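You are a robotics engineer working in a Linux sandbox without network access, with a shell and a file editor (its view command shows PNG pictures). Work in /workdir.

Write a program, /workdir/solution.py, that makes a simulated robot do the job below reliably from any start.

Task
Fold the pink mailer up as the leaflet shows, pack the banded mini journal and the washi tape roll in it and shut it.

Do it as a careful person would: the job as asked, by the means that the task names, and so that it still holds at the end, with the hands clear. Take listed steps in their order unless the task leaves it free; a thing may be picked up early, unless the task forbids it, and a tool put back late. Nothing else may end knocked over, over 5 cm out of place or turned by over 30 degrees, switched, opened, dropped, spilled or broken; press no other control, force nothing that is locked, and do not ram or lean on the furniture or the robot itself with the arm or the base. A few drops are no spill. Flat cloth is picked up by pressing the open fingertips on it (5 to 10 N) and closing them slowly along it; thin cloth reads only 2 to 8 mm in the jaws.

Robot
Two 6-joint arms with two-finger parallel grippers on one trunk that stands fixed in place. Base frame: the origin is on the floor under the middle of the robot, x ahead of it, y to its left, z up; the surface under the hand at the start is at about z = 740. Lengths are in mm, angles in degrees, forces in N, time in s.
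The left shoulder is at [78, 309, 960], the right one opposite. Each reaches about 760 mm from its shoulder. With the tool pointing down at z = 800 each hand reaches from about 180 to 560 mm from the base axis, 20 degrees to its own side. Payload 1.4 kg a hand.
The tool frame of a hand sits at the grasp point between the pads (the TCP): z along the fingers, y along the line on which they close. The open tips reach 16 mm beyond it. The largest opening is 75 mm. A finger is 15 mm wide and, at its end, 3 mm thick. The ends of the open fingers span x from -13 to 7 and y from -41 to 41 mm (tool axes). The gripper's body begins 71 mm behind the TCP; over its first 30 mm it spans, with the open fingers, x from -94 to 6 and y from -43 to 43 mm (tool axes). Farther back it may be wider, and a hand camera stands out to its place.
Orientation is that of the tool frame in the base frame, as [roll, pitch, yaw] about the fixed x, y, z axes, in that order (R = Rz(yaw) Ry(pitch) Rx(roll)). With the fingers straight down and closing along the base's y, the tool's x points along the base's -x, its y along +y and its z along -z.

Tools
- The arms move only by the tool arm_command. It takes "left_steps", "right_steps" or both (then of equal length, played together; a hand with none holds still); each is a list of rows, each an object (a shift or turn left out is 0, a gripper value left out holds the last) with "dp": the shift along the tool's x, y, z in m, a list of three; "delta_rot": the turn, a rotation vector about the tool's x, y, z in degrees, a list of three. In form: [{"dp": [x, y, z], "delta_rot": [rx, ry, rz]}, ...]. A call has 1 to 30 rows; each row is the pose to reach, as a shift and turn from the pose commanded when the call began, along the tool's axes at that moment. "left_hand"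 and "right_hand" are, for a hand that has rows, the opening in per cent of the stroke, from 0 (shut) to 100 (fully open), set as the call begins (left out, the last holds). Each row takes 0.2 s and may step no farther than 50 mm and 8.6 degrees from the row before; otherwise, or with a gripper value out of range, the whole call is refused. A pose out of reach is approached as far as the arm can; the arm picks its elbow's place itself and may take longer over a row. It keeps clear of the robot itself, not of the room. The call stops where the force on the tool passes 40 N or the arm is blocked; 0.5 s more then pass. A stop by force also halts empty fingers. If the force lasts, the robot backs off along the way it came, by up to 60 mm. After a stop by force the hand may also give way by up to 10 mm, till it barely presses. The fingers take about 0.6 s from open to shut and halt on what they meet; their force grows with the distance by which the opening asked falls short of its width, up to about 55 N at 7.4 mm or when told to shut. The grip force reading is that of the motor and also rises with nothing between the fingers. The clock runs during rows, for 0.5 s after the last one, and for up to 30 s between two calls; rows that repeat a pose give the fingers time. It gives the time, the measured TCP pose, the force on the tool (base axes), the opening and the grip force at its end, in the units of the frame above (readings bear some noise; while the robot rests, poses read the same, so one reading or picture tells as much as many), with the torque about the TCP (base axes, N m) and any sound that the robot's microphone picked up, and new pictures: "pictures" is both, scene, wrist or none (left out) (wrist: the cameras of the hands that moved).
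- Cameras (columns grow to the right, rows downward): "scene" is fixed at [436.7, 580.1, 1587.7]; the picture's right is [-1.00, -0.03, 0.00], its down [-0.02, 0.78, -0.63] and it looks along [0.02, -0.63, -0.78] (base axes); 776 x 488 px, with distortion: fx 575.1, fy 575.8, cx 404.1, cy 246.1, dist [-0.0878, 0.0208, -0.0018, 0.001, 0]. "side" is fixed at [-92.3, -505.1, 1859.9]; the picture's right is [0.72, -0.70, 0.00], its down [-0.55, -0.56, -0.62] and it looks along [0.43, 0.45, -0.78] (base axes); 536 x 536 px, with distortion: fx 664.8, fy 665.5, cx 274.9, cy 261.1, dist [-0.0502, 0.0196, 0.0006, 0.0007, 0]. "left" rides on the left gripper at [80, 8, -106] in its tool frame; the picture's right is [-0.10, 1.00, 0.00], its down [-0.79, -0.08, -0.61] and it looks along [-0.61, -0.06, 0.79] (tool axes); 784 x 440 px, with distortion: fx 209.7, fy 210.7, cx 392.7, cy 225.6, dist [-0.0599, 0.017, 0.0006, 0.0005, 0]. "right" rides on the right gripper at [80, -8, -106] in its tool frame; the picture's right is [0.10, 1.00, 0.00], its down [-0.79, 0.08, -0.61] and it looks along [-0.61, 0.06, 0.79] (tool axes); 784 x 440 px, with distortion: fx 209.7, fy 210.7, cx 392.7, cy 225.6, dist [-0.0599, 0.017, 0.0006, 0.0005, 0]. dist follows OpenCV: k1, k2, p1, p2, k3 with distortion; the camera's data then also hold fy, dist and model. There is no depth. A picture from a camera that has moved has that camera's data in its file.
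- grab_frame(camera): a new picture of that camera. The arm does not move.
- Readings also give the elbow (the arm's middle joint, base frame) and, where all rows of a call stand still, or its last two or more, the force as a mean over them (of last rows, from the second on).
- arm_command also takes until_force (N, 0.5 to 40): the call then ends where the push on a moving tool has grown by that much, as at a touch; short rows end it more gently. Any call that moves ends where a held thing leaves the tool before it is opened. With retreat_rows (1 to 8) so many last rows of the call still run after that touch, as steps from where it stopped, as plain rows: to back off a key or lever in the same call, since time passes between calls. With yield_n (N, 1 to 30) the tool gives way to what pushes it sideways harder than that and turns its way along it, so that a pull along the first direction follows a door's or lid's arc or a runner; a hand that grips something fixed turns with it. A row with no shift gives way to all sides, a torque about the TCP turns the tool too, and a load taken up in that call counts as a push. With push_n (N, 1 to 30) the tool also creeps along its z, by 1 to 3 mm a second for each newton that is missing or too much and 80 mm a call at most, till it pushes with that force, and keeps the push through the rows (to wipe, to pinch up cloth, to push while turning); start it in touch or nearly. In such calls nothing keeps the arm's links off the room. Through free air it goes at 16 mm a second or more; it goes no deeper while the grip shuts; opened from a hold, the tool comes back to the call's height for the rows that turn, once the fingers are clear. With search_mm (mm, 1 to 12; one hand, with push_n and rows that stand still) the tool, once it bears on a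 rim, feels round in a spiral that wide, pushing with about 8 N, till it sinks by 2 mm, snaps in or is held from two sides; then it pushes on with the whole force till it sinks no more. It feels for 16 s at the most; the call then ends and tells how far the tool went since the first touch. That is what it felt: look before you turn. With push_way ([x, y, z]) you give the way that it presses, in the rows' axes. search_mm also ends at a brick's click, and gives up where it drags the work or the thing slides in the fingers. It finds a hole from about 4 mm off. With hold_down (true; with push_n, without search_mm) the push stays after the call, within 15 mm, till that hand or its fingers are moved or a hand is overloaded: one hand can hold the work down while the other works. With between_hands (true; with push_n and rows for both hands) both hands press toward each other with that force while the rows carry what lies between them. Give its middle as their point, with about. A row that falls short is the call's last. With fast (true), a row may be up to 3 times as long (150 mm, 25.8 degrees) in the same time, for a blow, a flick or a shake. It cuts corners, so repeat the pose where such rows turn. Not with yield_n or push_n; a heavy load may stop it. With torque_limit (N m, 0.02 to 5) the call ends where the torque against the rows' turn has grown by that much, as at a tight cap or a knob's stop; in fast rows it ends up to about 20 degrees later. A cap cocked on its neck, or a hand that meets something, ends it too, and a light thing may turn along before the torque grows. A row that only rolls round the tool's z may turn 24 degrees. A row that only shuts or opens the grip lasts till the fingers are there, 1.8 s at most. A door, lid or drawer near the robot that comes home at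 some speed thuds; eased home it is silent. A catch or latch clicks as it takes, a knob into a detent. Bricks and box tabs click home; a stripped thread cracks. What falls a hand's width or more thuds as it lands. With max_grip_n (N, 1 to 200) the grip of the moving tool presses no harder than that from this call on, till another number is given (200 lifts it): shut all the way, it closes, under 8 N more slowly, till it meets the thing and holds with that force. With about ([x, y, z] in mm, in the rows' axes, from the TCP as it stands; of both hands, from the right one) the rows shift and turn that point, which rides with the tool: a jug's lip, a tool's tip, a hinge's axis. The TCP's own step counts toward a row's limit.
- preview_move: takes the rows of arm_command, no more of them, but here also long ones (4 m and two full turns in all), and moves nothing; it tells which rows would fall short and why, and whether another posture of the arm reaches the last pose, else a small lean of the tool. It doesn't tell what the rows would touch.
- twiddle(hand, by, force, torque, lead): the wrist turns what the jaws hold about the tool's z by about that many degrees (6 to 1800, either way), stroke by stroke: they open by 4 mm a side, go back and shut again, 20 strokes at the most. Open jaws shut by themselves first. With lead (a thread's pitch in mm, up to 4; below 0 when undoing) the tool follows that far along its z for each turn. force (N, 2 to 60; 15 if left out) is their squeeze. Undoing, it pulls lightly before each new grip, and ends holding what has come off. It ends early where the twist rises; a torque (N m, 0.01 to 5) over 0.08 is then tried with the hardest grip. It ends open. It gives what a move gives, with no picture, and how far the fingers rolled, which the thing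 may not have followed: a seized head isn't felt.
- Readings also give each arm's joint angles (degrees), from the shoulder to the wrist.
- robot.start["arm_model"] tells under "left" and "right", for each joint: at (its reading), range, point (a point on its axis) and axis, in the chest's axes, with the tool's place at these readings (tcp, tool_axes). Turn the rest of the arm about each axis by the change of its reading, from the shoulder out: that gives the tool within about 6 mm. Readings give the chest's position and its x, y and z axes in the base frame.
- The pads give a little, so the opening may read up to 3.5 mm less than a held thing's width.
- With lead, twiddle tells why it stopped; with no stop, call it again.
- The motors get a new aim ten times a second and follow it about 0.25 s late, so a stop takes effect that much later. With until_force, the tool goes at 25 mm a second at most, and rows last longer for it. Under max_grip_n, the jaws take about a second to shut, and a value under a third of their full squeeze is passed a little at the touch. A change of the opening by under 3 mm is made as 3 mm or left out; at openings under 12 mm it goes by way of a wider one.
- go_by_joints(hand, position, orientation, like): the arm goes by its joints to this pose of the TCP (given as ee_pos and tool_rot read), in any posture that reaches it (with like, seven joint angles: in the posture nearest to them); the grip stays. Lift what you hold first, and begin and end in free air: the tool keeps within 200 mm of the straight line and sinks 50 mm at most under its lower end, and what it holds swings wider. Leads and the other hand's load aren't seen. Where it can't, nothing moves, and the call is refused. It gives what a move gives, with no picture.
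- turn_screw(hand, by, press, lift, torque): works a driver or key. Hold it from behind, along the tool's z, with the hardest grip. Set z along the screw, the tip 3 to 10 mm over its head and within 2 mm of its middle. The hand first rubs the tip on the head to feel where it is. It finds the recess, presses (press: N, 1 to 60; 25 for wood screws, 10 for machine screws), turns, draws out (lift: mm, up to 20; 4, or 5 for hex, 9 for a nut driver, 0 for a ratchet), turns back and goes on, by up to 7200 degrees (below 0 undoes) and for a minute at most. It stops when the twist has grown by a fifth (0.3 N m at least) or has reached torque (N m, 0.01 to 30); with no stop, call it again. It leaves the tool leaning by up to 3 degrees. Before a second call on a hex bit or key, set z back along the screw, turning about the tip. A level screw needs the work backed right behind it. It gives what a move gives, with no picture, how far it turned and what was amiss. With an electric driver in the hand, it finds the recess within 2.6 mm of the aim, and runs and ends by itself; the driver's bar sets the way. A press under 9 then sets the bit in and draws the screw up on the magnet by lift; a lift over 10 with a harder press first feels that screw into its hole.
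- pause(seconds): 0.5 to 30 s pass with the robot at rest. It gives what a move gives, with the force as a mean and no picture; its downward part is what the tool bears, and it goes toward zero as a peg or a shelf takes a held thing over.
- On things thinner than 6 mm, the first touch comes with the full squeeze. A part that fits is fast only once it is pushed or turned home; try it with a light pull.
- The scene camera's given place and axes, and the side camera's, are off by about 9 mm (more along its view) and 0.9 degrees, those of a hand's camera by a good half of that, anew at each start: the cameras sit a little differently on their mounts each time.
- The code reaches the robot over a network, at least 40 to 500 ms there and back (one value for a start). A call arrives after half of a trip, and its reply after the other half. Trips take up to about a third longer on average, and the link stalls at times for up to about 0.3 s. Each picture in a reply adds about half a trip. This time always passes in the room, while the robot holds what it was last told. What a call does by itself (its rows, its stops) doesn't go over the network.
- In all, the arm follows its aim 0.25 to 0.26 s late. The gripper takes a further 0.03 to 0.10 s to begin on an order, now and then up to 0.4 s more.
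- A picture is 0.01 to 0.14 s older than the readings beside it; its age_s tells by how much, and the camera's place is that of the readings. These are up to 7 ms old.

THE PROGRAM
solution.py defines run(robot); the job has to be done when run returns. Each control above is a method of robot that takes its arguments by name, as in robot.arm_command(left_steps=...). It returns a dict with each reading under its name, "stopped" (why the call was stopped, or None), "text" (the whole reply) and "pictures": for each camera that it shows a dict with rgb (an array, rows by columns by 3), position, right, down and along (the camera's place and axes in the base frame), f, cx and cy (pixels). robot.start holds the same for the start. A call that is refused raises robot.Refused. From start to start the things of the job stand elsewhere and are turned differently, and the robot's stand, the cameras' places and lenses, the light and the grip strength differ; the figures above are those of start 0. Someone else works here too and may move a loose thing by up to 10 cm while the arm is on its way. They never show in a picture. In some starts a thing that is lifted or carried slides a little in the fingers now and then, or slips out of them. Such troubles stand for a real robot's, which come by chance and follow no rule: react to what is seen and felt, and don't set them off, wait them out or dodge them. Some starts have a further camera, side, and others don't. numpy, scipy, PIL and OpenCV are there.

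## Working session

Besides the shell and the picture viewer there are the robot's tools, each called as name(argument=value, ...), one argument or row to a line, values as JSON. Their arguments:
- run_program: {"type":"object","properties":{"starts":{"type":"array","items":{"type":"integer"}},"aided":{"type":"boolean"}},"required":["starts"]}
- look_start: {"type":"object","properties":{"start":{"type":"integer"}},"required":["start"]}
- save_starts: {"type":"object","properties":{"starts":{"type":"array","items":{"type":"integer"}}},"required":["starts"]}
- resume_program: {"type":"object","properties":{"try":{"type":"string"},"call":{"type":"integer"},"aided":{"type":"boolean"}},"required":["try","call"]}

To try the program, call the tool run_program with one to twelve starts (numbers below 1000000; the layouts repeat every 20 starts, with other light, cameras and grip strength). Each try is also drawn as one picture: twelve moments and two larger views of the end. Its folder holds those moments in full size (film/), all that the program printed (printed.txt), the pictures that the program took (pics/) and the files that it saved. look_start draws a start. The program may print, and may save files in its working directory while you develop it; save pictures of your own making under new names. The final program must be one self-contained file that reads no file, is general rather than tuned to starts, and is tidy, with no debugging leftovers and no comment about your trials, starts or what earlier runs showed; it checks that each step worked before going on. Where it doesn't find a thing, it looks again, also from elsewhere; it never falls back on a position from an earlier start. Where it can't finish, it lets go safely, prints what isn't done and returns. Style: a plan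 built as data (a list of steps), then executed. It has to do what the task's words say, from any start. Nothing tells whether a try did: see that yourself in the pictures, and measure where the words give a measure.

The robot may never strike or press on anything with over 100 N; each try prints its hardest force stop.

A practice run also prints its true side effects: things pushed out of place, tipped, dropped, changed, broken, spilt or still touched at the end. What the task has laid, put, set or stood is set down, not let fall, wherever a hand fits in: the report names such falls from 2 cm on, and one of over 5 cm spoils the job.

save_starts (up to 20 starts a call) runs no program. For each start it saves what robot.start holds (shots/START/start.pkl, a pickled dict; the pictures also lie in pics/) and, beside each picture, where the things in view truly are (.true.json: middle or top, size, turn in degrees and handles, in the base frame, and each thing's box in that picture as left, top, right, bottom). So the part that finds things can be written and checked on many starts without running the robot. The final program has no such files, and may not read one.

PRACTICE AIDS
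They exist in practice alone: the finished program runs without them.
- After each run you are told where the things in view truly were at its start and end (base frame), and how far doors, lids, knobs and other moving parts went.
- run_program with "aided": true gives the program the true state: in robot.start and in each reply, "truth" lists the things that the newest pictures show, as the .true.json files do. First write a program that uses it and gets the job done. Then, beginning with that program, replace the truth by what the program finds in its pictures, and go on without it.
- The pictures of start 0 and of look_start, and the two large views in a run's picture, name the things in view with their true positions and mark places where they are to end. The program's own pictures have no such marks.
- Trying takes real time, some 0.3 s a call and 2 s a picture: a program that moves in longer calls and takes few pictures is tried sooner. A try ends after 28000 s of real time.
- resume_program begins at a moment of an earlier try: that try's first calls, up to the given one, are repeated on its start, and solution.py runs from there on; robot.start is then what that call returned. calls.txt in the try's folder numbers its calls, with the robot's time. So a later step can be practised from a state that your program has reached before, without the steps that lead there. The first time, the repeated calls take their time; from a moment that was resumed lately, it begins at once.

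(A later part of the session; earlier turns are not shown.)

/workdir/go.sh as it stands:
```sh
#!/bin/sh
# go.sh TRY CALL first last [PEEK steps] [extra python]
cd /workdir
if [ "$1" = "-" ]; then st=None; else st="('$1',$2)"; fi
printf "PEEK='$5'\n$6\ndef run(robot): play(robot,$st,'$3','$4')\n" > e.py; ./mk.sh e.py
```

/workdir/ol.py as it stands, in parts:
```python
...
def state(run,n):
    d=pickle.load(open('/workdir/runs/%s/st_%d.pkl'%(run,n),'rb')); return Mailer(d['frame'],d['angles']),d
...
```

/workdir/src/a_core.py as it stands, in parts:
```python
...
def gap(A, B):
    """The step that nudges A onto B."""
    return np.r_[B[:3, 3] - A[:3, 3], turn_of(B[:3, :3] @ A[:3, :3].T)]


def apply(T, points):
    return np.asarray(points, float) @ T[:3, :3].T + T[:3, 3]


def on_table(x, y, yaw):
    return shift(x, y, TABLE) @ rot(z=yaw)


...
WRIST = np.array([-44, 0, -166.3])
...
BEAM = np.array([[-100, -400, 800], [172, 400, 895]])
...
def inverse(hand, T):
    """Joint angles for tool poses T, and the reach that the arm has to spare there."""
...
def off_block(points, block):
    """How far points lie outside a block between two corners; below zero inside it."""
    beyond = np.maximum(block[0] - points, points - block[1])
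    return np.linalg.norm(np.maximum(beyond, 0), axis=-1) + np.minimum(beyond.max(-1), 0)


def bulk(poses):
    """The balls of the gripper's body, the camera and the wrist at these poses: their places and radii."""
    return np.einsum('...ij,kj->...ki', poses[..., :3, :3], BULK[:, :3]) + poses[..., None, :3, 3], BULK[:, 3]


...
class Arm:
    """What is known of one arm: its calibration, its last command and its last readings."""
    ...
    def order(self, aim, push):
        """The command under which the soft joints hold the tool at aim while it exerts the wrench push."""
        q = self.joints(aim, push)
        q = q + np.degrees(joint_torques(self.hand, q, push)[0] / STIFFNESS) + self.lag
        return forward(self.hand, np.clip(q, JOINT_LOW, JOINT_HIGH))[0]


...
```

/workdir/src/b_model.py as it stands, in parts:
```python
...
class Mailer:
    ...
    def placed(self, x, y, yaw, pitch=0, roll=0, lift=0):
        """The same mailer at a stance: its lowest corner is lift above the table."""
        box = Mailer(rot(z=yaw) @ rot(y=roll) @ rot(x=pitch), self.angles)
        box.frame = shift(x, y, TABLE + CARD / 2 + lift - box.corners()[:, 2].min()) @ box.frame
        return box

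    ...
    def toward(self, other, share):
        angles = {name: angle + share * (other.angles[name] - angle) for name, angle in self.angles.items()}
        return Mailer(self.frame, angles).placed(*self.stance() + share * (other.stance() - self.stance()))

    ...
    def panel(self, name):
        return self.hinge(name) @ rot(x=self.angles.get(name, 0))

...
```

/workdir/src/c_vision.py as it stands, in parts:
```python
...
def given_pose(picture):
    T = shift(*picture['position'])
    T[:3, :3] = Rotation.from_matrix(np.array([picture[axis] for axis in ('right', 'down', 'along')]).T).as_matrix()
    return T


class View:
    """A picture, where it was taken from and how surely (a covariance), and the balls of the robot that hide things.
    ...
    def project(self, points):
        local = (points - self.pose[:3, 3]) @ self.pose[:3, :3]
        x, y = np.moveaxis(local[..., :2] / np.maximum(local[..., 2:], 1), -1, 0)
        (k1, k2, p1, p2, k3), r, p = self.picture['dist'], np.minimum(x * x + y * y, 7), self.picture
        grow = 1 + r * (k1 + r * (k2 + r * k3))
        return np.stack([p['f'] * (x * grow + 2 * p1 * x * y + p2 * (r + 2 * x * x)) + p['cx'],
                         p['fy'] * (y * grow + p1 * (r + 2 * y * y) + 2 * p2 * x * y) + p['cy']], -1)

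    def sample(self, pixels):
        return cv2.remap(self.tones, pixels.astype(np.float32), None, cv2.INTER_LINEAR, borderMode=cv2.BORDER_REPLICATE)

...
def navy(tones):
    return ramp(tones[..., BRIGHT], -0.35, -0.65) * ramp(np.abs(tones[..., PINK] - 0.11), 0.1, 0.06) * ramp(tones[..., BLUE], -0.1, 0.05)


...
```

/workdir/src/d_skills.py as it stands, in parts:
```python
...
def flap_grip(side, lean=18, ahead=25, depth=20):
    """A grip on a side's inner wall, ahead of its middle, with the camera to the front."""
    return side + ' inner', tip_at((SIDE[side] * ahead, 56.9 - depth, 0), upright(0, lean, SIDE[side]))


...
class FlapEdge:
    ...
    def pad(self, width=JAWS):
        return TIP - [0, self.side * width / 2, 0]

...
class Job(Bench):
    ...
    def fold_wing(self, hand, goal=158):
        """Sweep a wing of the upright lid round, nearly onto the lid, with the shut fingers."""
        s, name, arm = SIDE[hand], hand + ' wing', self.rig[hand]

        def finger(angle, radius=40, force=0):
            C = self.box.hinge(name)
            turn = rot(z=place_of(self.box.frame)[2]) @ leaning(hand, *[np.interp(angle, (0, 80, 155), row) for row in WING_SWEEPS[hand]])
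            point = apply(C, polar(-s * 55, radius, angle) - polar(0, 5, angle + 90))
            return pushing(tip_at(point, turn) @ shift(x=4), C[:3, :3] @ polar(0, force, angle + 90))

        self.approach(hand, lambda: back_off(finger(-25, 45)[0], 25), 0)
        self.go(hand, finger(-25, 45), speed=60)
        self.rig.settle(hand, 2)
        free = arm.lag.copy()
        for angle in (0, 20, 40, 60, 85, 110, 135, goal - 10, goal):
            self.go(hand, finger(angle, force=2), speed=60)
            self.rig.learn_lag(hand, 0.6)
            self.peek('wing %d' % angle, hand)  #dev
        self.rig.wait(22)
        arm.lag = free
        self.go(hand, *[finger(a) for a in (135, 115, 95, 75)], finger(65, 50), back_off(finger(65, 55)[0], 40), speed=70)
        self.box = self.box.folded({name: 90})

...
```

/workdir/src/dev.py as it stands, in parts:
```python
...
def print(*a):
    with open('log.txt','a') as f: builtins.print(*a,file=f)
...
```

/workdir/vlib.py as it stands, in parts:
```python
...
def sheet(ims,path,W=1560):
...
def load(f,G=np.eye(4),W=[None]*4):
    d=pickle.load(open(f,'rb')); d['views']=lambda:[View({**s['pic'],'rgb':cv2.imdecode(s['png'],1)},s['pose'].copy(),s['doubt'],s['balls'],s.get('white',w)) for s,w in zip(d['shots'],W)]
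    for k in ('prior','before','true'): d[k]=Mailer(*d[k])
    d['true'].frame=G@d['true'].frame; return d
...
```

```bash
cd /workdir; grep -v sight runs/117_start0/log.txt | cut -c1-210 | grep -v "look [0-4] " | tail -90
```

```text
  route lack -2 [  2.  142.4 145.1 186.2] [ 11.   43.6 127.3 120.2]
  347 pinned | err [-5.5 -0.2  0.9] F [ 1.1  2.1 17. ] w 0.0
  362 poked | err [-0.7  1.1  1.4] F [-1.2  0.2  0.3] w 0.0
MARK 368 lbe t=680 [394  93 -88   0   0  -1] front=88 back=89 lid=3 lfe=-6 lbe=86 lt=45 li=13 rfe=90 rbe=90 ro=91 rt=92 ri=89
  382 poked | err [-1.  -1.1 -0.6] F [ 0.6 -0.4 -1.5] w 0.0
MARK 388 lfe t=722 [394  94 -88   0   0  -1] front=87 back=89 lid=5 lfe=84 lbe=86 lt=46 li=13 rfe=90 rbe=90 ro=91 rt=92 ri=89
  395 in | err [-1.1  2.5  1.1] F [-0.2 -1.3  0.7] w 29.9
  396 bitten | err [-0.5  1.8  1.4] F [-0.3 -0.4  2.1] w 2.3
  397 lifted | err [-1.2  0.3 -2.2] F [-4.4 -0.7  0.5] w 2.3
MARK 403 lift t=742 [393  94 -88   0   0  -1] front=88 back=88 lid=5 lfe=85 lbe=84 lo=14 lt=48 li=12 rfe=90 rbe=90 ro=92 rt=91 ri=88
  route lack -2 [ 32.6 103.5  64.   99.2] [ 26.5   0.5  66.8 147. ]
  410 stood lid~1(5) lfe=89(85) lbe=89(84) lo=87(14) lt=45(48) rt=82(91) ri=97(88) off [ 1  0 -2  0  0  0] | err [ 2.  -3.9 -2.5] F [-1.9  0.7 -1. ] w 0.0
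  415 look 5 lbe lid=2(6) rt=82(91) ri=97(88) off [ 1  0 -2  0  0  0] 
MARK 415 stand2 t=768 [393  94 -88   0   0  -1] front=88 back=87 lid=6 lfe=86 lbe=84 lo=48 lt=48 li=12 rfe=90 rbe=90 ro=91 rt=91 ri=88
  421 look 7 ro lid=2(6) ro=90(97) rt=82(91) ri=97(88) 
  426 look 6 rt ro=90(96) rt=82(91) ri=97(88) off [-2  0  0  0  0 -1] 
  430 pinned lid=2(5) lo=49(46) lt=45(48) rw=-1(2) ro=90(96) rt=82(91) ri=97(88) off [-3  0 -1  0  0 -1] | err [-5.2 -0.4  1.9] F [ 2.3  1.3 14.2] w 0.0
  436 up lid~1(5) lfe=90(85) lbe=90(85) lo=90(46) lt=64(48) li=20(13) rw=-1(2) ro=90(96) rt=83(91) ri=96(88) off [-3  0 -1  0  0 -1] | err [ 1.1 -1.8 -0.9] F [-1.2  0.4 -4. ] w 57.1
  441 over lid~1(5) lfe=90(85) lbe=90(85) lo=90(46) lt=99(48) li=54(13) rw=-1(2) ro=90(96) rt=83(91) ri=96(88) off [-3  0 -1  0  0 -1] | err [-1.3 -0.   1.4] F [-2.3 -2.4  2.9] w 27.0
  444 w22 lid~1(5) lt=85(76) li=80(103) rw=-1(2) ro=90(96) rt=84(91) ri=95(88) off [-3  0  0  0  1  0] | err [ 2.4  1.9 -5. ] F [ 1.5  1.2 -1.6] w 22.3
  448 shut lo=90 lt=68 li=112 off [-3 -1 -1  0  0  0] | err [-2.7 -4.5 -8.1] F [-0.4  0.5  1.8] w 9.3
  450 slid lo=90 lt=74 li=106 off [-3 -1 -1  0  0  0] | err [-1.3 -6.2 -4.8] F [ 0.3  0.9 12.5] w 9.3
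  456 shut lo=90 lt=79 li=102 off [-2 -1  0  0  0  0] | err [-1.5 -5.8 -6.8] F [-1.  -0.1 -0.2] w 9.3
457 !! heard: click
  458 slid lo=90 lt=80 li=101 off [-2 -1  0  0  0  0] | err [-1.1 -6.8 -3.2] F [ 0.5 -1.5 17.9] w 9.3
  461 open lid~2(5) lt=80(76) li=100(103) rw=-1(2) ro=90(96) rt=87(91) ri=92(88) | err [ 2.8 -1.4 -3.9] F [ 0.6  0.6 -0.2] w 26.1
MARK 466 roll2 t=842 [392  95 -87   0   0  -1] front=88 back=90 lid=2 lfe=90 lbe=90 lo=89 lt=89 li=90 rfe=90 rbe=90 ro=92 rt=92 ri=89
  spot 2.01 [ 488.8 -321.2   -6. ]
  hover 1.62 [ 488.8 -322.    -6. ]
  493 look 5 ri lt=80(87) li=100(91) rt=87(93) off [-1 -1 -2  0  0 -1] 
  498 down | err [0.4 1.  1.1] F [ 0.2 -0.6  1.5] w 41.2
MARK 504 pack1 t=900 [391  95 -87   0   0  -1] front=87 back=89 lid=3 lfe=90 lbe=90 lo=90 lt=88 li=93 rfe=90 rbe=90 ro=91 rt=94 ri=89
  spot 0.84 [ 502.  -225.7   -3.5]
  hover 1.84 [ 502.  -233.7   -6.5]
  535 down | err [-0.4  0.4  0.4] F [ 1.3 -0.4 -1.4] w 52.5
MARK 541 pack2 t=952 [392  96 -87   0   0  -1] front=87 back=90 lid=3 lfe=90 lbe=90 lo=91 lt=87 li=93 rfe=90 rbe=90 ro=90 rt=93 ri=88
  551 pinned | err [-1.7  0.4  0.6] F [ 2.9 -3.4 18. ] w 0.0
  561 wing 0 | err [ 1.6 -7.3  3.2] F [-0.5  3.3  0.2] w 0.0
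  562 wing 20 | err [1.4 1.5 0.8] F [-0.3  5.5 -0.9] w 0.0
  563 wing 40 | err [-1.5  7.4 -0.1] F [-1.8  6.   0.3] w 0.0
  564 wing 60 | err [-1.9  5.7  1.9] F [-2.9  5.1 -0. ] w 0.0
  565 wing 85 | err [-4.3  2.  -0.4] F [-1.8  1.4 -0.5] w 0.0
  566 wing 110 | err [ 2.7 -7.  -2.1] F [-3.3 -2.8  0.6] w 0.0
  567 wing 135 | err [ 2.  -0.9 -0.7] F [-3.   1.  -0.2] w 0.0
  568 wing 148 | err [-0.5 -0.8  0.3] F [-1.3 -2.5 -0.1] w 0.0
  569 wing 158 | err [-1.3  0.7  3. ] F [-1.1  1.   0.7] w 0.0
MARK 575 wing1 t=1019 [392  96 -88   0   0  -1] front=91 back=88 lid=2 lfe=90 lbe=90 lw=89 lo=90 lt=83 li=93 rfe=90 rbe=90 ro=90 rt=94 ri=88
  589 pinned | err [2.2 0.3 0.4] F [ 2.6  0.8 12. ] w 0.0
  598 wing 0 | err [-2.4 -6.4 -0.1] F [ 0.9  4.1 -0.9] w 0.0
  599 wing 20 | err [-0.4  0.4  1.6] F [ 0.1  5.8 -1.6] w 0.0
  600 wing 40 | err [3.  4.9 0.9] F [3.  3.7 1. ] w 0.0
  601 wing 60 | err [ 3.7 10.4  2.1] F [ 3.5  2.6 -3.2] w 0.0
  602 wing 85 | err [2.9 4.7 2.2] F [ 2.3  4.4 -0.2] w 0.0
  603 wing 110 | err [-3.8 -6.4  3.5] F [ 2.2 -0.8  1.1] w 0.0
  604 wing 135 | err [ 0.7 -1.3  0. ] F [ 1.2 -0.5  1.4] w 0.0
  605 wing 148 | err [ 1.1  0.  -1.4] F [ 1.2 -2.9  0.8] w 0.0
  606 wing 158 | err [-0.  -0.6 -2.4] F [ 4.5 -5.1  1.4] w 0.0
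MARK 612 wing2 t=1100 [392  95 -88   0   0   0] front=90 back=89 flap=3 lfe=90 lbe=90 lw=90 lo=89 lt=84 li=93 rfe=90 rbe=89 rw=93 ro=89 rt=91 ri=87
  626 pinned | err [2.7 0.8 1.4] F [-0.3  1.4 12.7] w 0.0
  635 in | err [ 2.8 -2.  -2.3] F [ 5.  -4.6 -0.7] w 40.0
  636 bitten | err [ 1.7 -2.2 -2.7] F [0.6 0.1 2.1] w 2.0
  637 tuck | err [ 3.4  5.6 -2.3] F [-1.1  0.7  1.4] w 2.3
  638 tuck | err [ 2.1  6.  -0.7] F [-1.7  1.3  0.4] w 2.3
  639 tuck | err [ 0.7  4.8 -0.6] F [ 2.2 -0.9  2.2] w 2.0
  640 tuck 80 | err [0.2 3.5 0.8] F [0.4 0.3 2.8] w 2.9
  641 tuck 84 | err [ 1.   2.2 -3.3] F [-0.7 -1.7  6.8] w 8.7
  642 tuck 90 | err [ 1.3  1.1 -6.5] F [ 1.3 -1.2  5.7] w 15.9
  643 tuck 98 | err [ 1.3  0.5 -6.8] F [ 1.9 -1.1  4.3] w 26.4
  644 tuck 122 | err [  2.9  -5.  -18.9] F [ 1.6 -2.3  5.3] w 26.4
  644 bent | err [  2.9  -5.  -18.9] F [ 1.6 -2.3  5.3] w 26.4
MARK 650 bend t=1162 [393  94 -88   0   0  -2] front=89 back=89 flap=81 lfe=90 lbe=90 lw=90 lo=91 lt=88 li=95 rfe=90 rbe=89 rw=94 ro=90 rt=89 ri=90
  655 look 5 li li=90(95) off [ 0 -2 -2  0  0  0] 
  661 tuck (6, 70, 2) lid=4 flap=83 off [ 0 -2 -2  0  0  0] | err [ 1.8 -0.5 -4.6] F [-3.6  8.5  1.2] w 37.1
  663 tuck (9, 80, 3.5) lid=7 flap=97 off [ 0 -2 -2  0  0  0] | err [ 4.7 -0.9 -8. ] F [-1.7  4.4  1.9] w 37.1
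  665 tuck (13, 90, 4.5) lid=9 flap=104 off [ 0 -2 -2  0  0  0] | err [ 4.   0.6 -4.9] F [-1.1  3.4  1. ] w 40.3
  667 tuck (20, 99, 5) lid=11 flap=115 off [ 0 -3 -2  0  0  0] | err [ 3.4  4.8 -2.1] F [0.4 1.1 1.6] w 40.9
  669 tuck (30, 106, 5) lid=16 flap=118 off [ 0 -3 -2  0  0  0] | err [2.1 6.6 4.4] F [-0.6  2.9  3.4] w 44.4
  671 tuck (42, 112, 4.5) lid=31 flap=121 off [ 0 -3 -2  0  0  0] | err [1.4 2.8 4.3] F [1.4 3.  4.3] w 41.8
  673 tuck (52, 115, 4) lid=47 flap=122 off [ 0 -3 -2  0  0 -1] | err [ 0.4 -1.2  0.2] F [-0.1  2.1  4.4] w 40.0
  675 tuck (60, 116, 4) lid=59 flap=120 off [ 0 -3 -2  0  0  0] | err [ 0.4 -3.4 -2.6] F [2.  0.2 1.3] w 40.3
  677 tuck (67, 115, 4) lid=66 flap=120 off [ 0 -3 -2  0  0  0] | err [ 0.1 -2.7 -1.7] F [0.8 1.  2.2] w 40.3
  679 down 69 lid=67 flap=113 off [ 0 -4 -2  0  0 -1] | err [-0.4  0.3 -1.5] F [0.6 2.4 2.3] w 43.2
  681 down 72 lid=63 flap=105 off [ 1 -4 -2  0  0  0] | err [-2.8  4.1  3.3] F [ 2.5 -2.6  2.1] w 56.3
  683 down 84 lid=81 flap=98 off [ 0 -4 -2  0  0 -1] | err [-5.9 -0.1  0.4] F [ 1.1 -1.5  3.3] w 62.1
  685 down lid=91 flap=88 off [ 0 -4 -2  0  0 -1] | err [-1.1 -2.3 -1.5] F [ 1.4 -3.9  9. ] w 62.1
  688 shut lid=91 flap=88 off [ 1 -4 -2  0  0  0] | err [-1.5  1.4 -2.3] F [-0.6 -0.5 -0.9] w 62.1
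  692 look 6 lid li=89(95) off [-1 -2 -1  0  0  0] 
MARK 692 shut t=1227 [392  93 -88   0   0  -1] front=89 back=92 lid=87 flap=90 lfe=90 lbe=90 lw=90 lo=92 lt=89 li=95 rfe=90 rbe=89 rw=93 ro=90 rt=89 ri=91
  700 look 7 ro lo=90(94) li=89(95) ro=90(97) off [ 0 -1 -2  0  0  0] CHEAT
MARK 700 end t=1262 [392  93 -87   0   0   0] front=89 back=91 lid=91 flap=88 lfe=89 lbe=90 lw=89 lo=90 lt=90 li=89 rfe=90 rbe=89 rw=95 ro=90 rt=87 ri=93
```

```bash
cd /workdir; grep -v sight runs/117_start7/log.txt | cut -c1-200 | head -20; echo; grep -v sight runs/117_start16/log.txt | cut -c1-200 | tail -32
```

```text
  spot 0.09 [376.   95.6  28. ]
  spot 0.35 [ 489.6 -159.6  171.5]
  spot 0.1 [374.4  95.6  29.5]
  spot 0.09 [376.   95.6  28. ]
  spot 0.56 [ 492.  -159.6  171.5]
etattr(j,p.action[0].__name__)(*p.action[1:]); j.look(); j.mark(p.title)
    ~~~~~~~~~~~~~~~~~~~~~~~~~~~~~~~^^^^^^^^^^^^^^^
  File "solution.py", line 1979, in survey
    Job.survey(s)
    ~~~~~~~~~~^^^
  File "solution.py", line 1210, in survey
    self.fixtures['board'] = self.spot(lambda views: PATTERNS['board'].seek(views, 4, (400, -150), 260, self.box))
                             ~~~~~~~~~^^^^^^^^^^^^^^^^^^^^^^^^^^^^^^^^^^^^^^^^^^^^^^^^^^^^^^^^^^^^^^^^^^^^^^^^^^^^
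  File "solution.py", line 1156, in spot
    raise Trouble('it is not to be seen')
<run_path>.Trouble: it is not to be seen


MARK 96 line t=134 [ 377  230 -108    0    0   -1] 
  102 look 2 lid  
  104 pinned | err [-1.7 -1.2  2.8] F [ 3.4  1.  16.5] w 0.0
  109 look 1 lfe  
  113 scoop | err [-3.1 -0.3 -5.3] F [-8.7  1.4  0.2] w 44.7
  114 scoop | err [-3.4 -0.1 -2.7] F [-10.5   3.1  -0.1] w 44.7
  119 look 2 lo  
  123 scoop | err [ 8.9 -3.   3.5] F [ 3.4 -2.9  1.3] w 44.1
  124 scoop | err [ 7.7 -4.1  0.7] F [ 1.7 -1.4  0.6] w 44.1
  128 bitten | err [ 1.8 -1.4  1.2] F [0.2 0.4 0.1] w 2.0
  131 top | err [-4.1 -2.1 -4.8] F [-12.2  -1.3   0.8] w 2.3
  136 look 2 lo lt=42(49) li=13(6) off [ 0  1 -2  0  0  0] 
MARK 136 scoop1 t=199 [ 377  233 -109    0    0    0] lo=2 lt=49 li=6
  144 look 4 li lt=44(48) li=13(6) 
  149 look 3 li li=13(7) 
  152 in | err [ 2.  -1.3  0.9] F [ 2.3 -1.9  1.9] w 55.1
  153 bitten | err [-0.2  0.8 -1.3] F [-0.9  1.8 -0.1] w 2.0
  154 twisted | err [-0.1 -4.6 -9.6] F [-1.   3.1  1.2] w 3.5
  161 look 3 lbe lbe=-9(-4) lt=44(49) li=13(7) 
MARK 161 back t=257 [359 219 -97  34   0   0] back=85 lid=3 lbe=-4 lt=49 li=7 rbe=-5
162 !! left hand out of reach, approached as far as the arm can: row 6 (row 6: the arm would meet the robot's body; short by 5.0 mm and 5.0 degrees)
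~~~^^^^^^^^^^^^^^^
  File "solution.py", line 1658, in twist_wall
    self.bring(*[self.stand(self.box, *place) for place in before])
    ~~~~~~~~~~^^^^^^^^^^^^^^^^^^^^^^^^^^^^^^^^^^^^^^^^^^^^^^^^^^^^^
  File "solution.py", line 1383, in bring
    require(self.rig.move(paths, speed=speed, spin=spin), 'an arm was stopped with the mailer in its hand')
    ~~~~~~~^^^^^^^^^^^^^^^^^^^^^^^^^^^^^^^^^^^^^^^^^^^^^^^^^^^^^^^^^^^^^^^^^^^^^^^^^^^^^^^^^^^^^^^^^^^^^^^^
  File "solution.py", line 1097, in require
    raise Trouble(complaint)
<run_path>.Trouble: an arm was stopped with the mailer in its hand
```

```bash
cd /workdir; grep -v sight runs/117_start3/log.txt | cut -c1-190 | grep -E "MARK|CHEAT|wing|STOP|!!|lack" | tail -62; grep CHEAT runs/117_start0/log.txt | cut -c1-200
```

```text
MARK 68 survey t=100 [ 377  -18 -102    0    0    0] 
MARK 80 line t=100 [ 376  -18 -102    0    0    0] 
MARK 119 scoop1 t=167 [ 377  -17 -102    0    0    0] lo=5 lt=47 li=6
MARK 143 back t=224 [359 217 -97  34   0   0] front=2 back=86 lid=2 lbe=-4 lo=-3 lt=50 li=8 rbe=-5
MARK 167 front t=273 [380 205 -88   2   0   1] front=85 back=68 lid=-2 lfe=-5 lbe=-8 lt=48 li=6 rbe=-6
MARK 202 rbe t=324 [381 204 -88   0   0   0] front=77 back=71 lfe=-5 lbe=-8 lt=46 li=7 rfe=-2 rbe=86
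MARK 222 rfe t=360 [382 203 -88   0   0   0] front=77 back=71 lfe=-5 lbe=-6 lt=45 li=8 rfe=81 rbe=86
MARK 260 scoop2 t=417 [381 202 -88   0   0   0] front=77 back=71 lfe=-4 lbe=-7 lt=44 li=9 rfe=80 rbe=85 ro=26 rt=41 ri=7
MARK 273 stand t=442 [382 201 -88   0   0   0] front=77 back=70 lfe=-4 lbe=-7 lt=44 li=9 rfe=80 rbe=86 ro=46 rt=42 ri=8
305 STOP stopped in row 4 (right hand): the held thing left the tool; the comma
MARK 333 roll t=544 [390 207 -88   0  -1   0] front=82 back=91 lid=8 flap=2 lfe=-5 lbe=-8 lt=43 li=10 rfe=90 rbe=90 ro=89 rt=93 ri=88
MARK 347 move t=556 [396  92 -87  -3   0  -1] front=82 back=91 flap=3 lfe=-4 lbe=-7 lt=46 li=9 rfe=89 rbe=90 ro=89 rt=92 ri=88
  route lack -1 [ -2.2 142.5 145.1 189.8] [ 17.9  43.6 127.7 117.5]
MARK 377 lbe t=606 [397  93 -87   0   0  -1] front=80 back=90 flap=2 lfe=-4 lbe=86 lt=47 li=9 rfe=89 rbe=90 ro=92 rt=91 ri=88
383 !! heard: click
MARK 398 lfe t=644 [396  93 -87   0   0  -1] front=86 back=88 lfe=83 lbe=87 lt=47 li=9 rfe=90 rbe=90 ro=91 rt=91 ri=88
MARK 415 lift t=660 [397  95 -88   0   0  -1] front=87 back=87 lid=3 lfe=89 lbe=88 lo=19 lt=49 li=11 rfe=90 rbe=90 ro=91 rt=91 ri=88
MARK 429 stand2 t=685 [397  94 -88   0   0  -1] front=87 back=87 lid=4 lfe=89 lbe=88 lo=49 lt=48 li=11 rfe=90 rbe=90 ro=91 rt=91 ri=88
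460 STOP stopped in row 4 (left hand): the held thing left the tool; the comman
468 !! heard: click
  477 look 12 li li=99(84) rt=94(90) CHEAT
MARK 477 roll2 t=738 [395  95 -88   0   0   0] front=89 back=89 lfe=89 lbe=89 lo=90 lt=80 li=99 rfe=90 rbe=90 ro=90 rt=94 ri=86
MARK 518 pack1 t=786 [395  94 -88   0   0  -1] front=88 back=90 lfe=89 lbe=89 lo=90 lt=82 li=99 rfe=90 rbe=90 rw=-2 ro=91 rt=94 ri=84
MARK 556 pack2 t=825 [393  94 -88   0   0  -1] front=88 back=90 lfe=89 lbe=89 lo=91 lt=81 li=98 rfe=90 rbe=90 rw=-3 ro=90 rt=96 ri=85
  562 look 9 li lo=90(96) off [-1 -2 -1  0  0  0] CHEAT
  572 wing 0 | err [ 2.5 -7.4  2.1] F [-0.2  3.1  0.2] w 0.0
  573 wing 20 | err [2.6 1.5 2. ] F [-2.   7.9 -1.8] w 0.0
  574 wing 40 | err [-0.7  6.7  0.7] F [-2.3  6.8 -0. ] w 0.0
  575 wing 60 | err [-2.2  6.3  0.7] F [-1.7  4.9 -1. ] w 0.0
  576 wing 85 | err [-5.3 11.1  3.2] F [-3.8  4.5  0.1] w 0.0
  577 wing 110 | err [-13.7  19.6   2.7] F [-7.3  3.4  0.8] w 0.0
  578 wing 135 | err [-19.5  22.6   2.2] F [-11.4   6.1   0.3] w 0.0
  579 wing 148 | err [-14.8  17.7   1.7] F [-13.    4.2   5.3] w 0.0
  580 wing 158 | err [-14.7  16.5   1.7] F [-12.5   3.6   3. ] w 0.0
MARK 586 wing1 t=879 [397  82 -93   0   0  -2] front=89 back=92 lid=3 lfe=89 lbe=89 lw=34 lo=96 lt=74 li=97 rfe=90 rbe=89 ro=89 rt=97 ri=84
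  594 look 8 lo lo=90(99) lt=82(74) CHEAT
  606 wing 0 | err [-0.9 -4.7 -4. ] F [ 0.9  6.6 -2.4] w 0.0
  607 wing 20 | err [-0.5  3.6 -1.5] F [ 1.4  6.3 -2.8] w 0.0
  608 wing 40 | err [-0.5  3.9  2. ] F [2.1 4.1 0.3] w 0.0
  609 wing 60 | err [-2.7 -0.5  5.2] F [ 2.1  1.8 -3. ] w 0.0
  610 wing 85 | err [-2.8 -0.4  2.9] F [ 3.1 -0.1 -0.3] w 0.0
  611 wing 110 | err [-1.   2.6  7.4] F [ 1.4 -0.8  1.8] w 0.0
  612 wing 135 | err [1.3 1.  0.1] F [ 3.3 -2.4  1.9] w 0.0
  613 wing 148 | err [0.1 2.6 0.6] F [ 2.9 -2.8  1.2] w 0.0
  614 wing 158 | err [ 1.9  1.9 -0.3] F [ 1.6 -2.   1.2] w 0.0
MARK 620 wing2 t=949 [397  80 -93   0   0  -1] front=90 back=88 lid=3 lfe=89 lbe=90 lw=31 lo=89 lt=82 li=97 rfe=89 rbe=89 rw=89 ro=89 rt=94 ri=85
MARK 657 bend t=997 [399  78 -94   0   0   0] front=89 back=89 lid=3 flap=58 lfe=89 lbe=90 lw=26 lo=91 lt=79 li=96 rfe=89 rbe=89 rw=89 ro=90 rt=92 ri=86
  696 look 67 lw lw=-65(25) lt=95(81) li=85(98) off [-1 -2 -2  0  0  1] CHEAT
MARK 696 shut t=1048 [397  76 -95   0   0   0] front=89 back=91 lid=91 flap=88 lfe=90 lbe=90 lw=-65 lo=90 lt=95 li=85 rfe=89 rbe=89 rw=90 ro=90 rt=94 ri=85
  704 look 21 lw flap=93(88) lw=-37(-62) CHEAT
MARK 704 end t=1079 [391  65 -92   0   0   0] front=89 back=91 lid=86 flap=93 lfe=89 lbe=90 lw=-37 lo=90 lt=94 li=85 rfe=89 rbe=89 rw=90 ro=90 rt=94 ri=85
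  700 look 7 ro lo=90(94) li=89(95) ro=90(97) off [ 0 -1 -2  0  0  0] CHEAT
```

```bash
cd /workdir; cat x1.py; cat vlib.py; ls runs/117_start7/pics | tail -22 | tr '\n' ' '; tail -8 runs/117_start7/calls.txt | cut -c1-150
```

```text
from vlib import *
ims=[]
for a in sys.argv[1:]:
    run,n,cams=a.split(':'); d=load(*[x for x in looks(run) if n in x[0][-9:]][0]); V=d['views']()
    b=d['true']; b,_=fit(b,V,np.r_[3,3,2,1,1,1,[3]*16],(8,4,3))
    for v in [V[int(c)] for c in cams]:
        k=1 if v.picture['f']>300 else .6
        im,uv=draw(v,b,2); vt=cv2.resize(np.uint8(v.votes*127+128),(im.shape[1],im.shape[0]))[...,None].repeat(3,2); ims+=[cv2.resize(crop(x,uv),None,fx=q,fy=q,interpolation=cv2.INTER_AREA) for x,q in ((im,k*.8),(vt,k*.4))]
sheet(ims,'v/m.png')
import pickle,json,glob,time,sys
for _f in ('a_core','b_model','c_vision','c2_eyes'): exec(open('/workdir/src/%s.py'%_f).read())
np.set_printoptions(precision=2, suppress=True, linewidth=200)
def draw(view,box,scale=2,reach=4):
    im=cv2.resize(view.picture['rgb'][...,::-1].copy(),None,fx=scale,fy=scale,interpolation=cv2.INTER_CUBIC)
    i,P,uv,n,o=view.edges(box); off,cl=view.match(uv,n,o,reach)
    for p,a,b,c in zip(uv,o,off,cl):
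        good=c>0.3 and abs(b)<1.5
        cv2.circle(im,tuple(np.round((p+.5)*scale-.5).astype(int).tolist()),2 if scale>1 else 1,((0,200,0) if a else (255,160,0)) if good else ((0,0,255) if a else (0,220,255)),-1)
    return im,uv
def crop(im,uv,scale=2,m=25):
    if not len(uv): return im[:50,:50]
    lo=np.maximum(uv.min(0)-m,0)*scale; hi=(uv.max(0)+m)*scale; return im[int(lo[1]):int(hi[1]),int(lo[0]):int(hi[0])]
def sheet(ims,path,W=1560):
    rows=[[]]
    for im in ims:
        if sum(i.shape[1] for i in rows[-1])+im.shape[1]>W and rows[-1]: rows.append([])
        rows[-1].append(im)
    out=[]
    for r in rows:
        H=max(i.shape[0] for i in r); x=np.hstack([np.pad(i,((0,H-i.shape[0]),(0,4),(0,0))) for i in r])[:,:W]; out.append(np.pad(x,((0,4),(0,W-x.shape[1]),(0,0))))
    cv2.imwrite(path,np.vstack(out))
def load(f,G=np.eye(4),W=[None]*4):
    d=pickle.load(open(f,'rb')); d['views']=lambda:[View({**s['pic'],'rgb':cv2.imdecode(s['png'],1)},s['pose'].copy(),s['doubt'],s['balls'],s.get('white',w)) for s,w in zip(d['shots'],W)]
    for k in ('prior','before','true'): d[k]=Mailer(*d[k])
    d['true'].frame=G@d['true'].frame; return d
def short(n): return ''.join(w[0] for w in n.split()) if ' ' in n else n
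def looks(run):
    fs=sorted(glob.glob('/workdir/runs/%s/look_*.pkl'%run)); G=np.eye(4)
    if run.startswith('116') or run.startswith('115'):
        d=load(fs[0]); G=d['prior'].frame@inv(on_table(*place_of(d['true'].frame)))
    W=np.median([[v.white for v in load(f)['views']()] for f in fs[:3]],0)
    return [(f,G,W) for f in fs]
def err(d,box):
    e={k:np.linalg.norm(d['true'].corners_of(k)-box.corners_of(k),axis=1).max() for k in d['known']+['floor']}; k=max(e,key=e.get); return e[k],k
def adiff(d,box,least=4): return ' '.join('%s=%.0f(%.0f)'%(short(n),d['true'].angles[n],box.angles[n]) for n in d['known'] if abs(d['true'].angles[n]-box.angles[n])>least)
091_right.json 091_right.png 092_left.json 092_left.png 093_side.json 093_side.png 096_scene.json 096_scene.png 097_right.json 097_right.png 098_left.json 098_left.png 099_side.json 099_side.png 100_scene.json 100_scene.png 101_right.json 101_right.png 102_left.json 102_left.png 103_side.json 103_side.png 83 111.2 s grab_frame
84 111.4 s grab_frame
85 111.5 s grab_frame
86 111.7 s grab_frame
87 112.6 s grab_frame
88 112.7 s grab_frame
89 112.9 s grab_frame
90 113.0 s grab_frame
```

```bash
cd /workdir; python3 -c "
import cv2,numpy as np
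p='runs/117_start7/pics/'
a=[cv2.imread(p+f) for f in ('096_scene.png','097_right.png','099_side.png')]
a[2]=a[2][100:536]
H=max(i.shape[0] for i in a)
cv2.imwrite('v/m.png',cv2.resize(np.hstack([np.pad(i,((0,H-i.shape[0]),(0,0),(0,0))) for i in a]),None,fx=.75,fy=.75,interpolation=cv2.INTER_AREA))"
```

```text
(no output)
```

View /workdir/v/m.png

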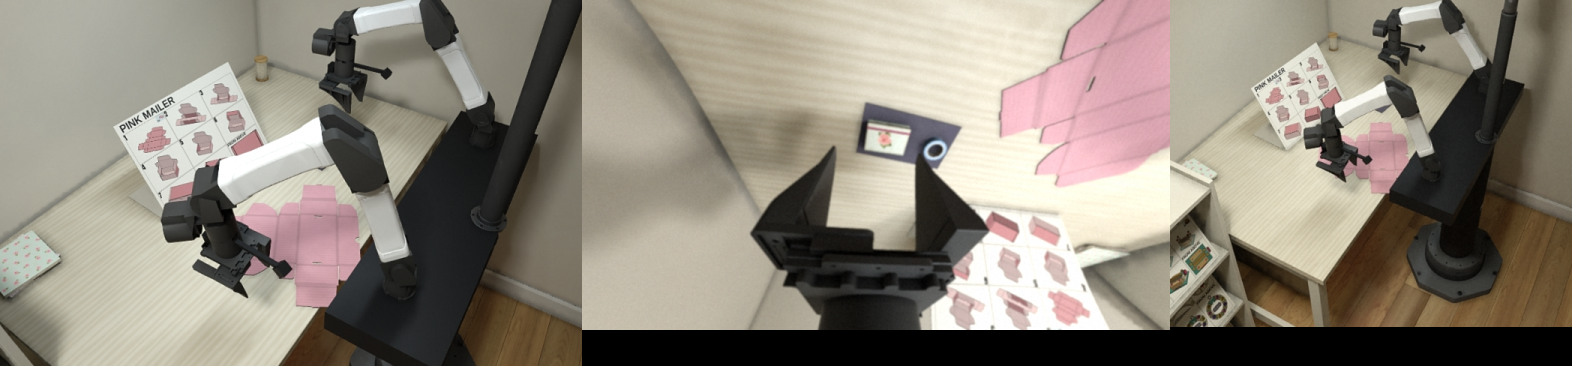

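```bash
cd /workdir; cat > y1.py <<'E'
from vlib import *
ims=[]
for f in ('runs/117_start7/pics/097_right','runs/117_start7/pics/091_right'):
    j=json.load(open(f+'.json')); j['rgb']=cv2.imread(f+'.png')[...,::-1].copy()
    v=View(j,given_pose(j),None,np.zeros((0,4)))
    print(v.white)
    P=apply(on_table(493,-157,172),[[-40,0,4],[40,0,4],[0,20,4],[-40,-70,4]])
    uv=v.project(P); print(uv.round(), v.sample(uv[None]))
    ims+=[j['rgb'][...,::-1][80:300,300:620],np.uint8(navy(v.tones)*255)[80:300,300:620,None].repeat(3,2)]
sheet(ims,'v/m.png')
E
python3 y1.py
```

```text
[-0.02  5.45 -0.12]
[[418. 215.]
 [440. 168.]
 [415. 189.]
 [458. 226.]] [[[ 0.01 -0.15  0.03]
  [ 0.09 -0.81  0.24]
  [-0.02  0.07  0.09]
  [ 0.   -1.66 -0.07]]]
[-0.02  5.45 -0.12]
[[447. 292.]
 [466. 268.]
 [447. 279.]
 [475. 298.]] [[[ 0.01 -1.61 -0.1 ]
  [-0.   -1.84 -0.12]
  [ 0.01 -1.68 -0.15]
  [-0.02 -1.91 -0.12]]]
```

View /workdir/v/m.png

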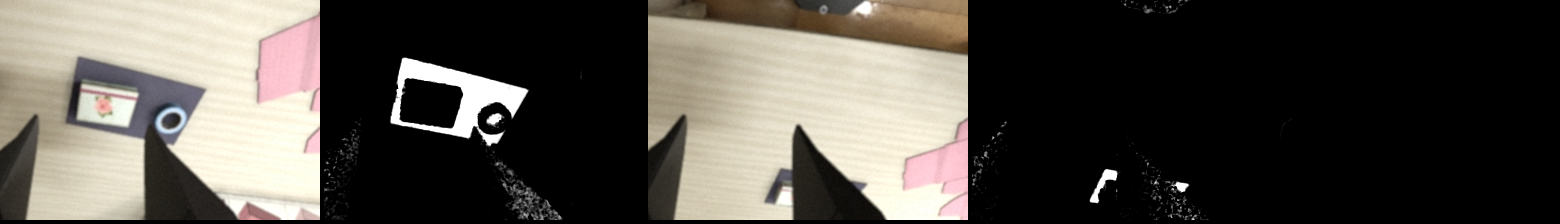

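```bash
cd /workdir; cat ol.py; cat > y2.py <<'E'
from ol import *
E
grep -n "out of reach" -r runs/117_start16/log.txt | head; sed -n 160,163p runs/117_start16/calls.txt | cut -c1-200
```

```text
import pickle,time,itertools
for _f in ('a_core','b_model','c_vision','c2_eyes','c3_push','d1_bench','d_skills'): exec(open('/workdir/src/%s.py'%_f).read())
np.set_printoptions(precision=1, suppress=True, linewidth=200)
def state(run,n):
    d=pickle.load(open('/workdir/runs/%s/st_%d.pkl'%(run,n),'rb')); return Mailer(d['frame'],d['angles']),d
NM=list(PANELS); DT=[]
for n in NM:
    m=np.ones((420,400),np.uint8); cv2.fillPoly(m,[np.round(CORNERS[n][:,:2]+200).astype(np.int32)],0); DT.append(cv2.distanceTransform(m,cv2.DIST_L2,5))
DT=np.array(DT)
def dist(F,P):
    L=np.einsum('kji,knj->kni',F[:,:3,:3],P[None]-F[:,None,:3,3]); c=np.clip(np.round(L[...,:2]+200),0,399).astype(int)
    return np.hypot(DT[np.arange(len(F))[:,None],c[...,1],c[...,0]],L[...,2]).min(0)-1.5
def fine(width):
    b=[]
    for z in np.arange(14,-34,-3.):
        back=np.interp(-z,[-14,-7,0,11,22,33],[-2,-11,-20,-35,-50,-98]); r=np.interp(-z,[-14,-7,0,11,22,33],[3,4,5,8,12,15])/2
        for x in np.linspace(back+r,7-r,2+int((7-back)/5)): b+=[(x,s*(width/2+r),z-r+2,r) for s in (-1,1)]
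    return np.array(b)
def room(hand,T,F,width=0,other=None,skip=0):
    q=inverse(hand,T)[0]; b=arm_shape(hand,q,width); f=fine(width); f[:,:3]=apply(T,f[:,:3]); c=np.vstack([b,f]); c=c[np.linalg.norm(c[:,:3]-apply(T,TIP),axis=1)>skip]
    r=[(dist(F,c[:,:3])-c[:,3]).min(),(c[:,2]-c[:,3]-TABLE).min(),leeway(hand,[T])]
    if other is not None: r.append((np.linalg.norm(b[:,None,:3]-other[:,:3],axis=2)-other[:,3]-b[:,3:]).min())
    return np.array(r)
def frames(b): P=b.panels(); return np.array([P[n] for n in NM])
def search(hand,cases,other=None,width=0,H=range(-30,181,15),L=range(0,81,10),S=range(-180,180,20),top=4,wts=(1,1,0.7,0.3),skip=0):
    trees=[frames(b) for b,_ in cases]; out=[]
    for h,l,s in itertools.product(H,L,S):
        Ts=[tip_at(p,rot(z=place_of(b.frame)[2])@leaning(hand,h,l,s)) for b,p in cases]
        if leeway(hand,Ts)<2: continue
        r=np.min([room(hand,T,t,width,other,skip) for T,t in zip(Ts,trees)],0); out.append(((r*wts[:len(r)]).min(),(h,l,s),r))
    out.sort(key=lambda x:-x[0])
    for o in out[:top]: print('  %.1f'%o[0],o[1],o[2])
def margins(hand,T,F,width=0,other=None,skip=14,push=None):
    q,sp=inverse(hand,T); b=arm_shape(hand,q,width); f=fine(width); f[:,:3]=apply(T,f[:,:3]); c=np.vstack([b,f]); c=c[np.linalg.norm(c[:,:3]-apply(T,TIP),axis=1)>skip]
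    far=np.linalg.norm(c[:,:3]-apply(T,TIP),axis=1); need=np.clip((far-10)/60,0.15,1)
    r=[((dist(F,c[:,:3])-c[:,3])/need).min(),((c[:,2]-c[:,3]-TABLE)/need).min(),min((q-JOINT_LOW).min(),(JOINT_HIGH-q).min())*1.2,sp/2,(off_block(b[:,:3],BEAM)-b[:,3]).min()*0.7]
    r.append(99 if other is None else (np.linalg.norm(b[:,None,:3]-other[:,:3],axis=2)-other[:,3]-b[:,3:]).min()*0.4)
    return np.array(r)
def optimise(f,starts,step,n=250,cap=14,seed=0):
    rng=np.random.default_rng(seed); out=[]
    def sc(x): r=f(x); return -np.log(np.exp(-np.minimum(r,cap+10)/3).sum())*3,r
    for x in starts:
        x=np.array(x,float); v,r=sc(x)
        for k in range(n):
            y=x+rng.normal(size=len(x))*step*(rng.random(len(x))<0.45)*(1-0.75*k/n); w,q=sc(y)
            if w>v: x,v,r=y,w,q
        out.append((v,x,r))
    for v,x,r in sorted(out,key=lambda o:-o[0]): print('  %.1f'%v,x.round().astype(int),r.reshape(-1,6).min(0) if r.size%6==0 else r)
def arm_at(h,T,w=0): return arm_shape(h,inverse(h,T)[0],w)
49:162 !! left hand out of reach, approached as far as the arm can: row 6 (row 6: the arm would meet the robot's body; short by 5.0 mm and 5.0 degrees)
160 257.7 s grab_frame
161 258.0 s grab_frame
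162 260.3 s arm_command
163 260.4 s grab_frame
```

```bash
cd /workdir; cat > y2.py <<'E'
from ol import *
def arm_of(d,h):
    a=Arm.__new__(Arm); a.__dict__.update(d[h]); return a
for run,n in (('117_start16',161),('117_start3',143)):
    b,d=state(run,n); a=arm_of(d,'left'); name,grip=d['more']['grips']['left']
    print(run,gap(flap_grip('left')[1],grip), a.lag, a.errors)
    for place in ((365, 222, -80, 0, 0, 15), (368, 225, -62, -33)):
        g=b.placed(*place)
        for s in np.linspace(0,1,5):
            T=b.toward(g,s).panel(name)@grip; C=a.order(T,np.zeros(6)); q,sp=inverse('left',C); P,r=bulk(C)
            print(q,sp.round(),(off_block(P,BEAM)-r).min().round(),apply(C,[86,0,-118]),apply(C,WRIST))
        b=g
E
python3 y2.py
```

```text
117_start16 [-5.4 -7.  -0.2  1.6  0.5 -1. ] [-0.   0.1 -0.1 -0.2  0.2  0.3] [-4.2  1.6  2.6 -0.  -0.8 -0.2  0.3  0.4 -0.1 -2.3  0.9  2.1 -8.9 -0.5 -1.5 -0.6  0.2 -0.1]
[-45.4  22.6 130.7  26.4  30.1 -57.9] 246.0 52.0 [202.6 463.7 818. ] [260.4 503.1 937.8]
[-43.8  19.9 132.4  24.8  36.9 -48. ] 253.0 36.0 [190.3 451.9 834.7] [262.6 494.3 945.2]
[-42.   19.2 132.5  25.1  43.2 -39.3] 253.0 22.0 [183.1 439.5 849.7] [267.9 487.4 948.4]
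[-40.3  20.1 131.4  26.7  48.8 -31.5] 249.0 10.0 [180.6 427.6 862.6] [275.6 482.9 947.2]
[-38.9  22.5 129.2  29.4  53.4 -24.3] 240.0 1.0 [182.6 417.1 874.4] [284.7 481.2 942.9]
[-38.9  22.5 129.2  29.4  53.4 -24.3] 240.0 1.0 [182.6 417.1 874.4] [284.7 481.2 942.9]
[-38.   23.1 126.   35.8  56.9 -17.8] 228.0 -2.0 [186.7 407.8 898.4] [292.2 481.7 950. ]
[-37.7  24.9 122.3  42.3  59.4 -11.8] 215.0 14.0 [193.7 401.1 919.6] [299.1 484.8 953. ]
[-37.9  27.7 118.5  48.6  60.9  -6.4] 201.0 33.0 [202.7 397.3 937.3] [304.5 490.3 951.9]
[-38.6  31.2 114.9  54.5  61.5  -1.6] 188.0 50.0 [212.9 396.7 950.9] [307.8 497.7 946.5]
117_start3 [-2.  -8.4 -0.7  0.9  0.4 -1. ] [ 0.3 -0.5  0.1  0.6  1.3  0.2] [ 2.9  2.3 -1.   0.3 -0.4  0.2 -0.5 -0.  -0.4  1.4 -2.5 -0.2 -7.6  1.4  7.6  0.2 -0.  -0. ]
[-44.3  23.1 130.8  25.9  33.3 -57.3] 247.0 52.0 [200.5 464.5 816.9] [264.2 499.3 935. ]
[-43.   20.7 132.4  23.9  39.8 -47.3] 253.0 37.0 [189.3 453.2 832.8] [266.  491.8 941.7]
[-41.4  20.1 132.6  23.8  45.9 -38.7] 253.0 24.0 [182.7 441.3 846.7] [270.7 486.  944.1]
[-40.   21.1 131.6  25.   51.3 -31. ] 249.0 12.0 [180.6 429.7 858.3] [277.6 482.3 942.3]
[-38.7  22.7 129.3  28.3  55.8 -23.9] 241.0 3.0 [182.6 419.4 872.3] [285.9 481.  941.3]
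[-38.7  22.7 129.3  28.3  55.8 -23.9] 241.0 3.0 [182.6 419.4 872.3] [285.9 481.  941.3]
[-38.   23.1 126.6  34.1  59.4 -17.3] 230.0 -2.0 [185.7 409.3 894.8] [291.8 481.3 947.8]
[-37.8  24.7 123.4  40.1  61.9 -11.3] 219.0 9.0 [191.5 401.7 914.4] [297.2 484.  950.3]
[-38.   27.2 120.2  45.9  63.6  -5.9] 207.0 26.0 [199.2 396.7 930.6] [301.3 488.8 948.7]
[-38.8  30.5 117.1  51.4  64.3  -1.1] 196.0 41.0 [207.8 394.6 943.1] [303.3 495.3 942.9]
```

```bash
cd /workdir; sed -i "s/self.peek('wing %d' % angle, hand)  #dev/self.peek('wing %d' % angle, hand, 'scene side', all=['back', 'lid', name])  #dev/" src/d_skills.py; ./go.sh 117_start3 556 wing1 wing1 wing1
```

```text
(no output)
```

resume_program(
  try="117_start3",
  call=556,
  aided=true,
)

```text
start 3: the program crashed; ended at 826 s after 0 calls; force stops 0; side effects: none; picture: runs/118_start3/film.png
truly, at the start (base frame, mm): pink mailer middle [379.0, -17.0, 741.0], turned -102.0 degrees; banded mini journal middle [346.0, -327.0, 752.0], turned 100.0 degrees; pink mailer inside top [383.0, -18.0, 743.0], turned -102.0 degrees; washi tape roll middle [440.0, -317.0, 752.0], turned -84.0 degrees; pink mailer front wall middle [301.0, -1.0, 741.0], turned to 0.0 degrees (shut 90.0, open 0.0); pink mailer right front ear middle [280.0, -106.0, 741.0], turned to -0.0 degrees (shut 90.0, open 0.0); pink mailer left front ear middle [324.0, 104.0, 741.0], turned to -0.0 degrees (shut 90.0, open 0.0); pink mailer right outer wall middle [355.0, -132.0, 741.0], turned to -0.0 degrees (shut 90.0, open 0.0); pink mailer left outer wall middle [403.0, 98.0, 741.0], turned to -0.0 degrees (shut 90.0, open 0.0); order board middle [386.0, -323.0, 742.0], turned 96.0 degrees; pink mailer right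 wall top middle [348.0, -164.0, 741.0], turned to -0.0 degrees (shut 90.0, open 0.0); pink mailer right inner wall middle [342.0, -195.0, 741.0], turned to -0.0 degrees (shut 90.0, open 0.0); pink mailer back wall middle [458.0, -34.0, 741.0], turned to -0.0 degrees (shut 90.0, open 0.0); pink mailer left wall top middle [410.0, 130.0, 741.0], turned to -0.0 degrees (shut 90.0, open 0.0); pink mailer right back ear middle [435.0, -138.0, 741.0], turned to 0.0 degrees (shut 90.0, open 0.0); pink mailer left inner wall middle [417.0, 160.0, 741.0], turned to -0.0 degrees (shut 90.0, open 0.0)
truly, at the end (base frame, mm): pink mailer middle [396.0, 95.0, 741.0], turned -88.0 degrees; banded mini journal middle [393.0, 121.0, 751.0], turned 92.0 degrees; pink mailer inside top [400.0, 95.0, 743.0], turned -88.0 degrees; washi tape roll middle [380.0, 63.0, 751.0], turned -73.0 degrees; pink mailer lid middle [448.0, 97.0, 849.0], turned to 1.1 degrees (shut 90.0, open 0.0); pink mailer tuck flap middle [447.0, 97.0, 925.0], turned to -0.3 degrees (shut 90.0, open 0.0); pink mailer left wall top middle [393.0, 180.0, 800.0], turned to 80.3 degrees (shut 90.0, open 0.0); pink mailer front wall middle [344.0, 93.0, 770.0], turned to 89.3 degrees (shut 90.0, open 0.0); pink mailer left lid wing middle [444.0, 195.0, 850.0], turned to -0.1 degrees (shut 90.0, open 0.0); pink mailer left inner wall middle [393.0, 176.0, 772.0], turned to 98.9 degrees (shut 90.0, open 0.0); pink mailer left front ear middle [363.0, 179.0, 769.0], turned to 89.4 degrees (shut 90.0, open 0.0); pink mailer left outer wall middle [393.0, 183.0, 771.0], turned to 89.6 degrees (shut 90.0, open 0.0); pink mailer back wall middle [448.0, 97.0, 771.0], turned to 89.2 degrees (shut 90.0, open 0.0); pink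 mailer left back ear middle [422.0, 181.0, 769.0], turned to 89.4 degrees (shut 90.0, open 0.0); pink mailer right wall top middle [399.0, 10.0, 799.0], turned to 94.4 degrees (shut 90.0, open 0.0); pink mailer right lid wing middle [452.0, -1.0, 850.0], turned to -1.0 degrees (shut 90.0, open 0.0)
truly, parts that move: pink mailer front wall turns from 90 (shut) to 0 (open) degrees: 0 at the start, -0.3 to 141.9 on the way, 89.3 at the end; pink mailer right front ear turns from 90 (shut) to 0 (open) degrees: -0 at the start, -15.2 to 135.4 on the way, 89.4 at the end; pink mailer left front ear turns from 90 (shut) to 0 (open) degrees: -0 at the start, -16.4 to 145.4 on the way, 89.4 at the end; pink mailer right outer wall turns from 90 (shut) to 0 (open) degrees: -0 at the start, -0.1 to 90.5 on the way, 89.5 at the end; pink mailer left outer wall turns from 90 (shut) to 0 (open) degrees: -0 at the start, -4.7 to 90.4 on the way, 89.6 at the end; pink mailer right wall top turns from 90 (shut) to 0 (open) degrees: -0 at the start, -0 to 99.6 on the way, 94.4 at the end; pink mailer right inner wall turns from 90 (shut) to 0 (open) degrees: -0 at the start, -11.2 to 109.1 on the way, 84.8 at the end; pink mailer back wall turns from 90 (shut) to 0 (open) degrees: -0 at the start, -0.2 to 92.7 on the way, 89.2 at the end
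Traceback (most recent call last):
  File "solution.py", line 2006, in run
    def run(robot): play(robot,('117_start3',556),'wing1','wing1')
                    ~~~~^^^^^^^^^^^^^^^^^^^^^^^^^^^^^^^^^^^^^^^^^^
  File "solution.py", line 1994, in play
    j=DevJob(robot,state); names=[p.title for p in PLAN]; t0=time.time()
  File "solution.py", line 1948, in __init__
    Job.__init__(s,Spy(robot)); s.gauge=np.eye(4); s.step=''; s.hold=None; s.cheats=0
    ~~~~~~~~~~~~^^^^^^^^^^^^^^
  File "solution.py", line 1105, in __init__
    self.eyes = Eyes(self.rig)
                ~~~~^^^^^^^^^^
  File "solution.py", line 929, in __init__
    self.given[hand] = inv(rig[hand].reading) @ self.given[hand]
                                                ~~~~~~~~~~^^^^^^
KeyError: 'left'
```

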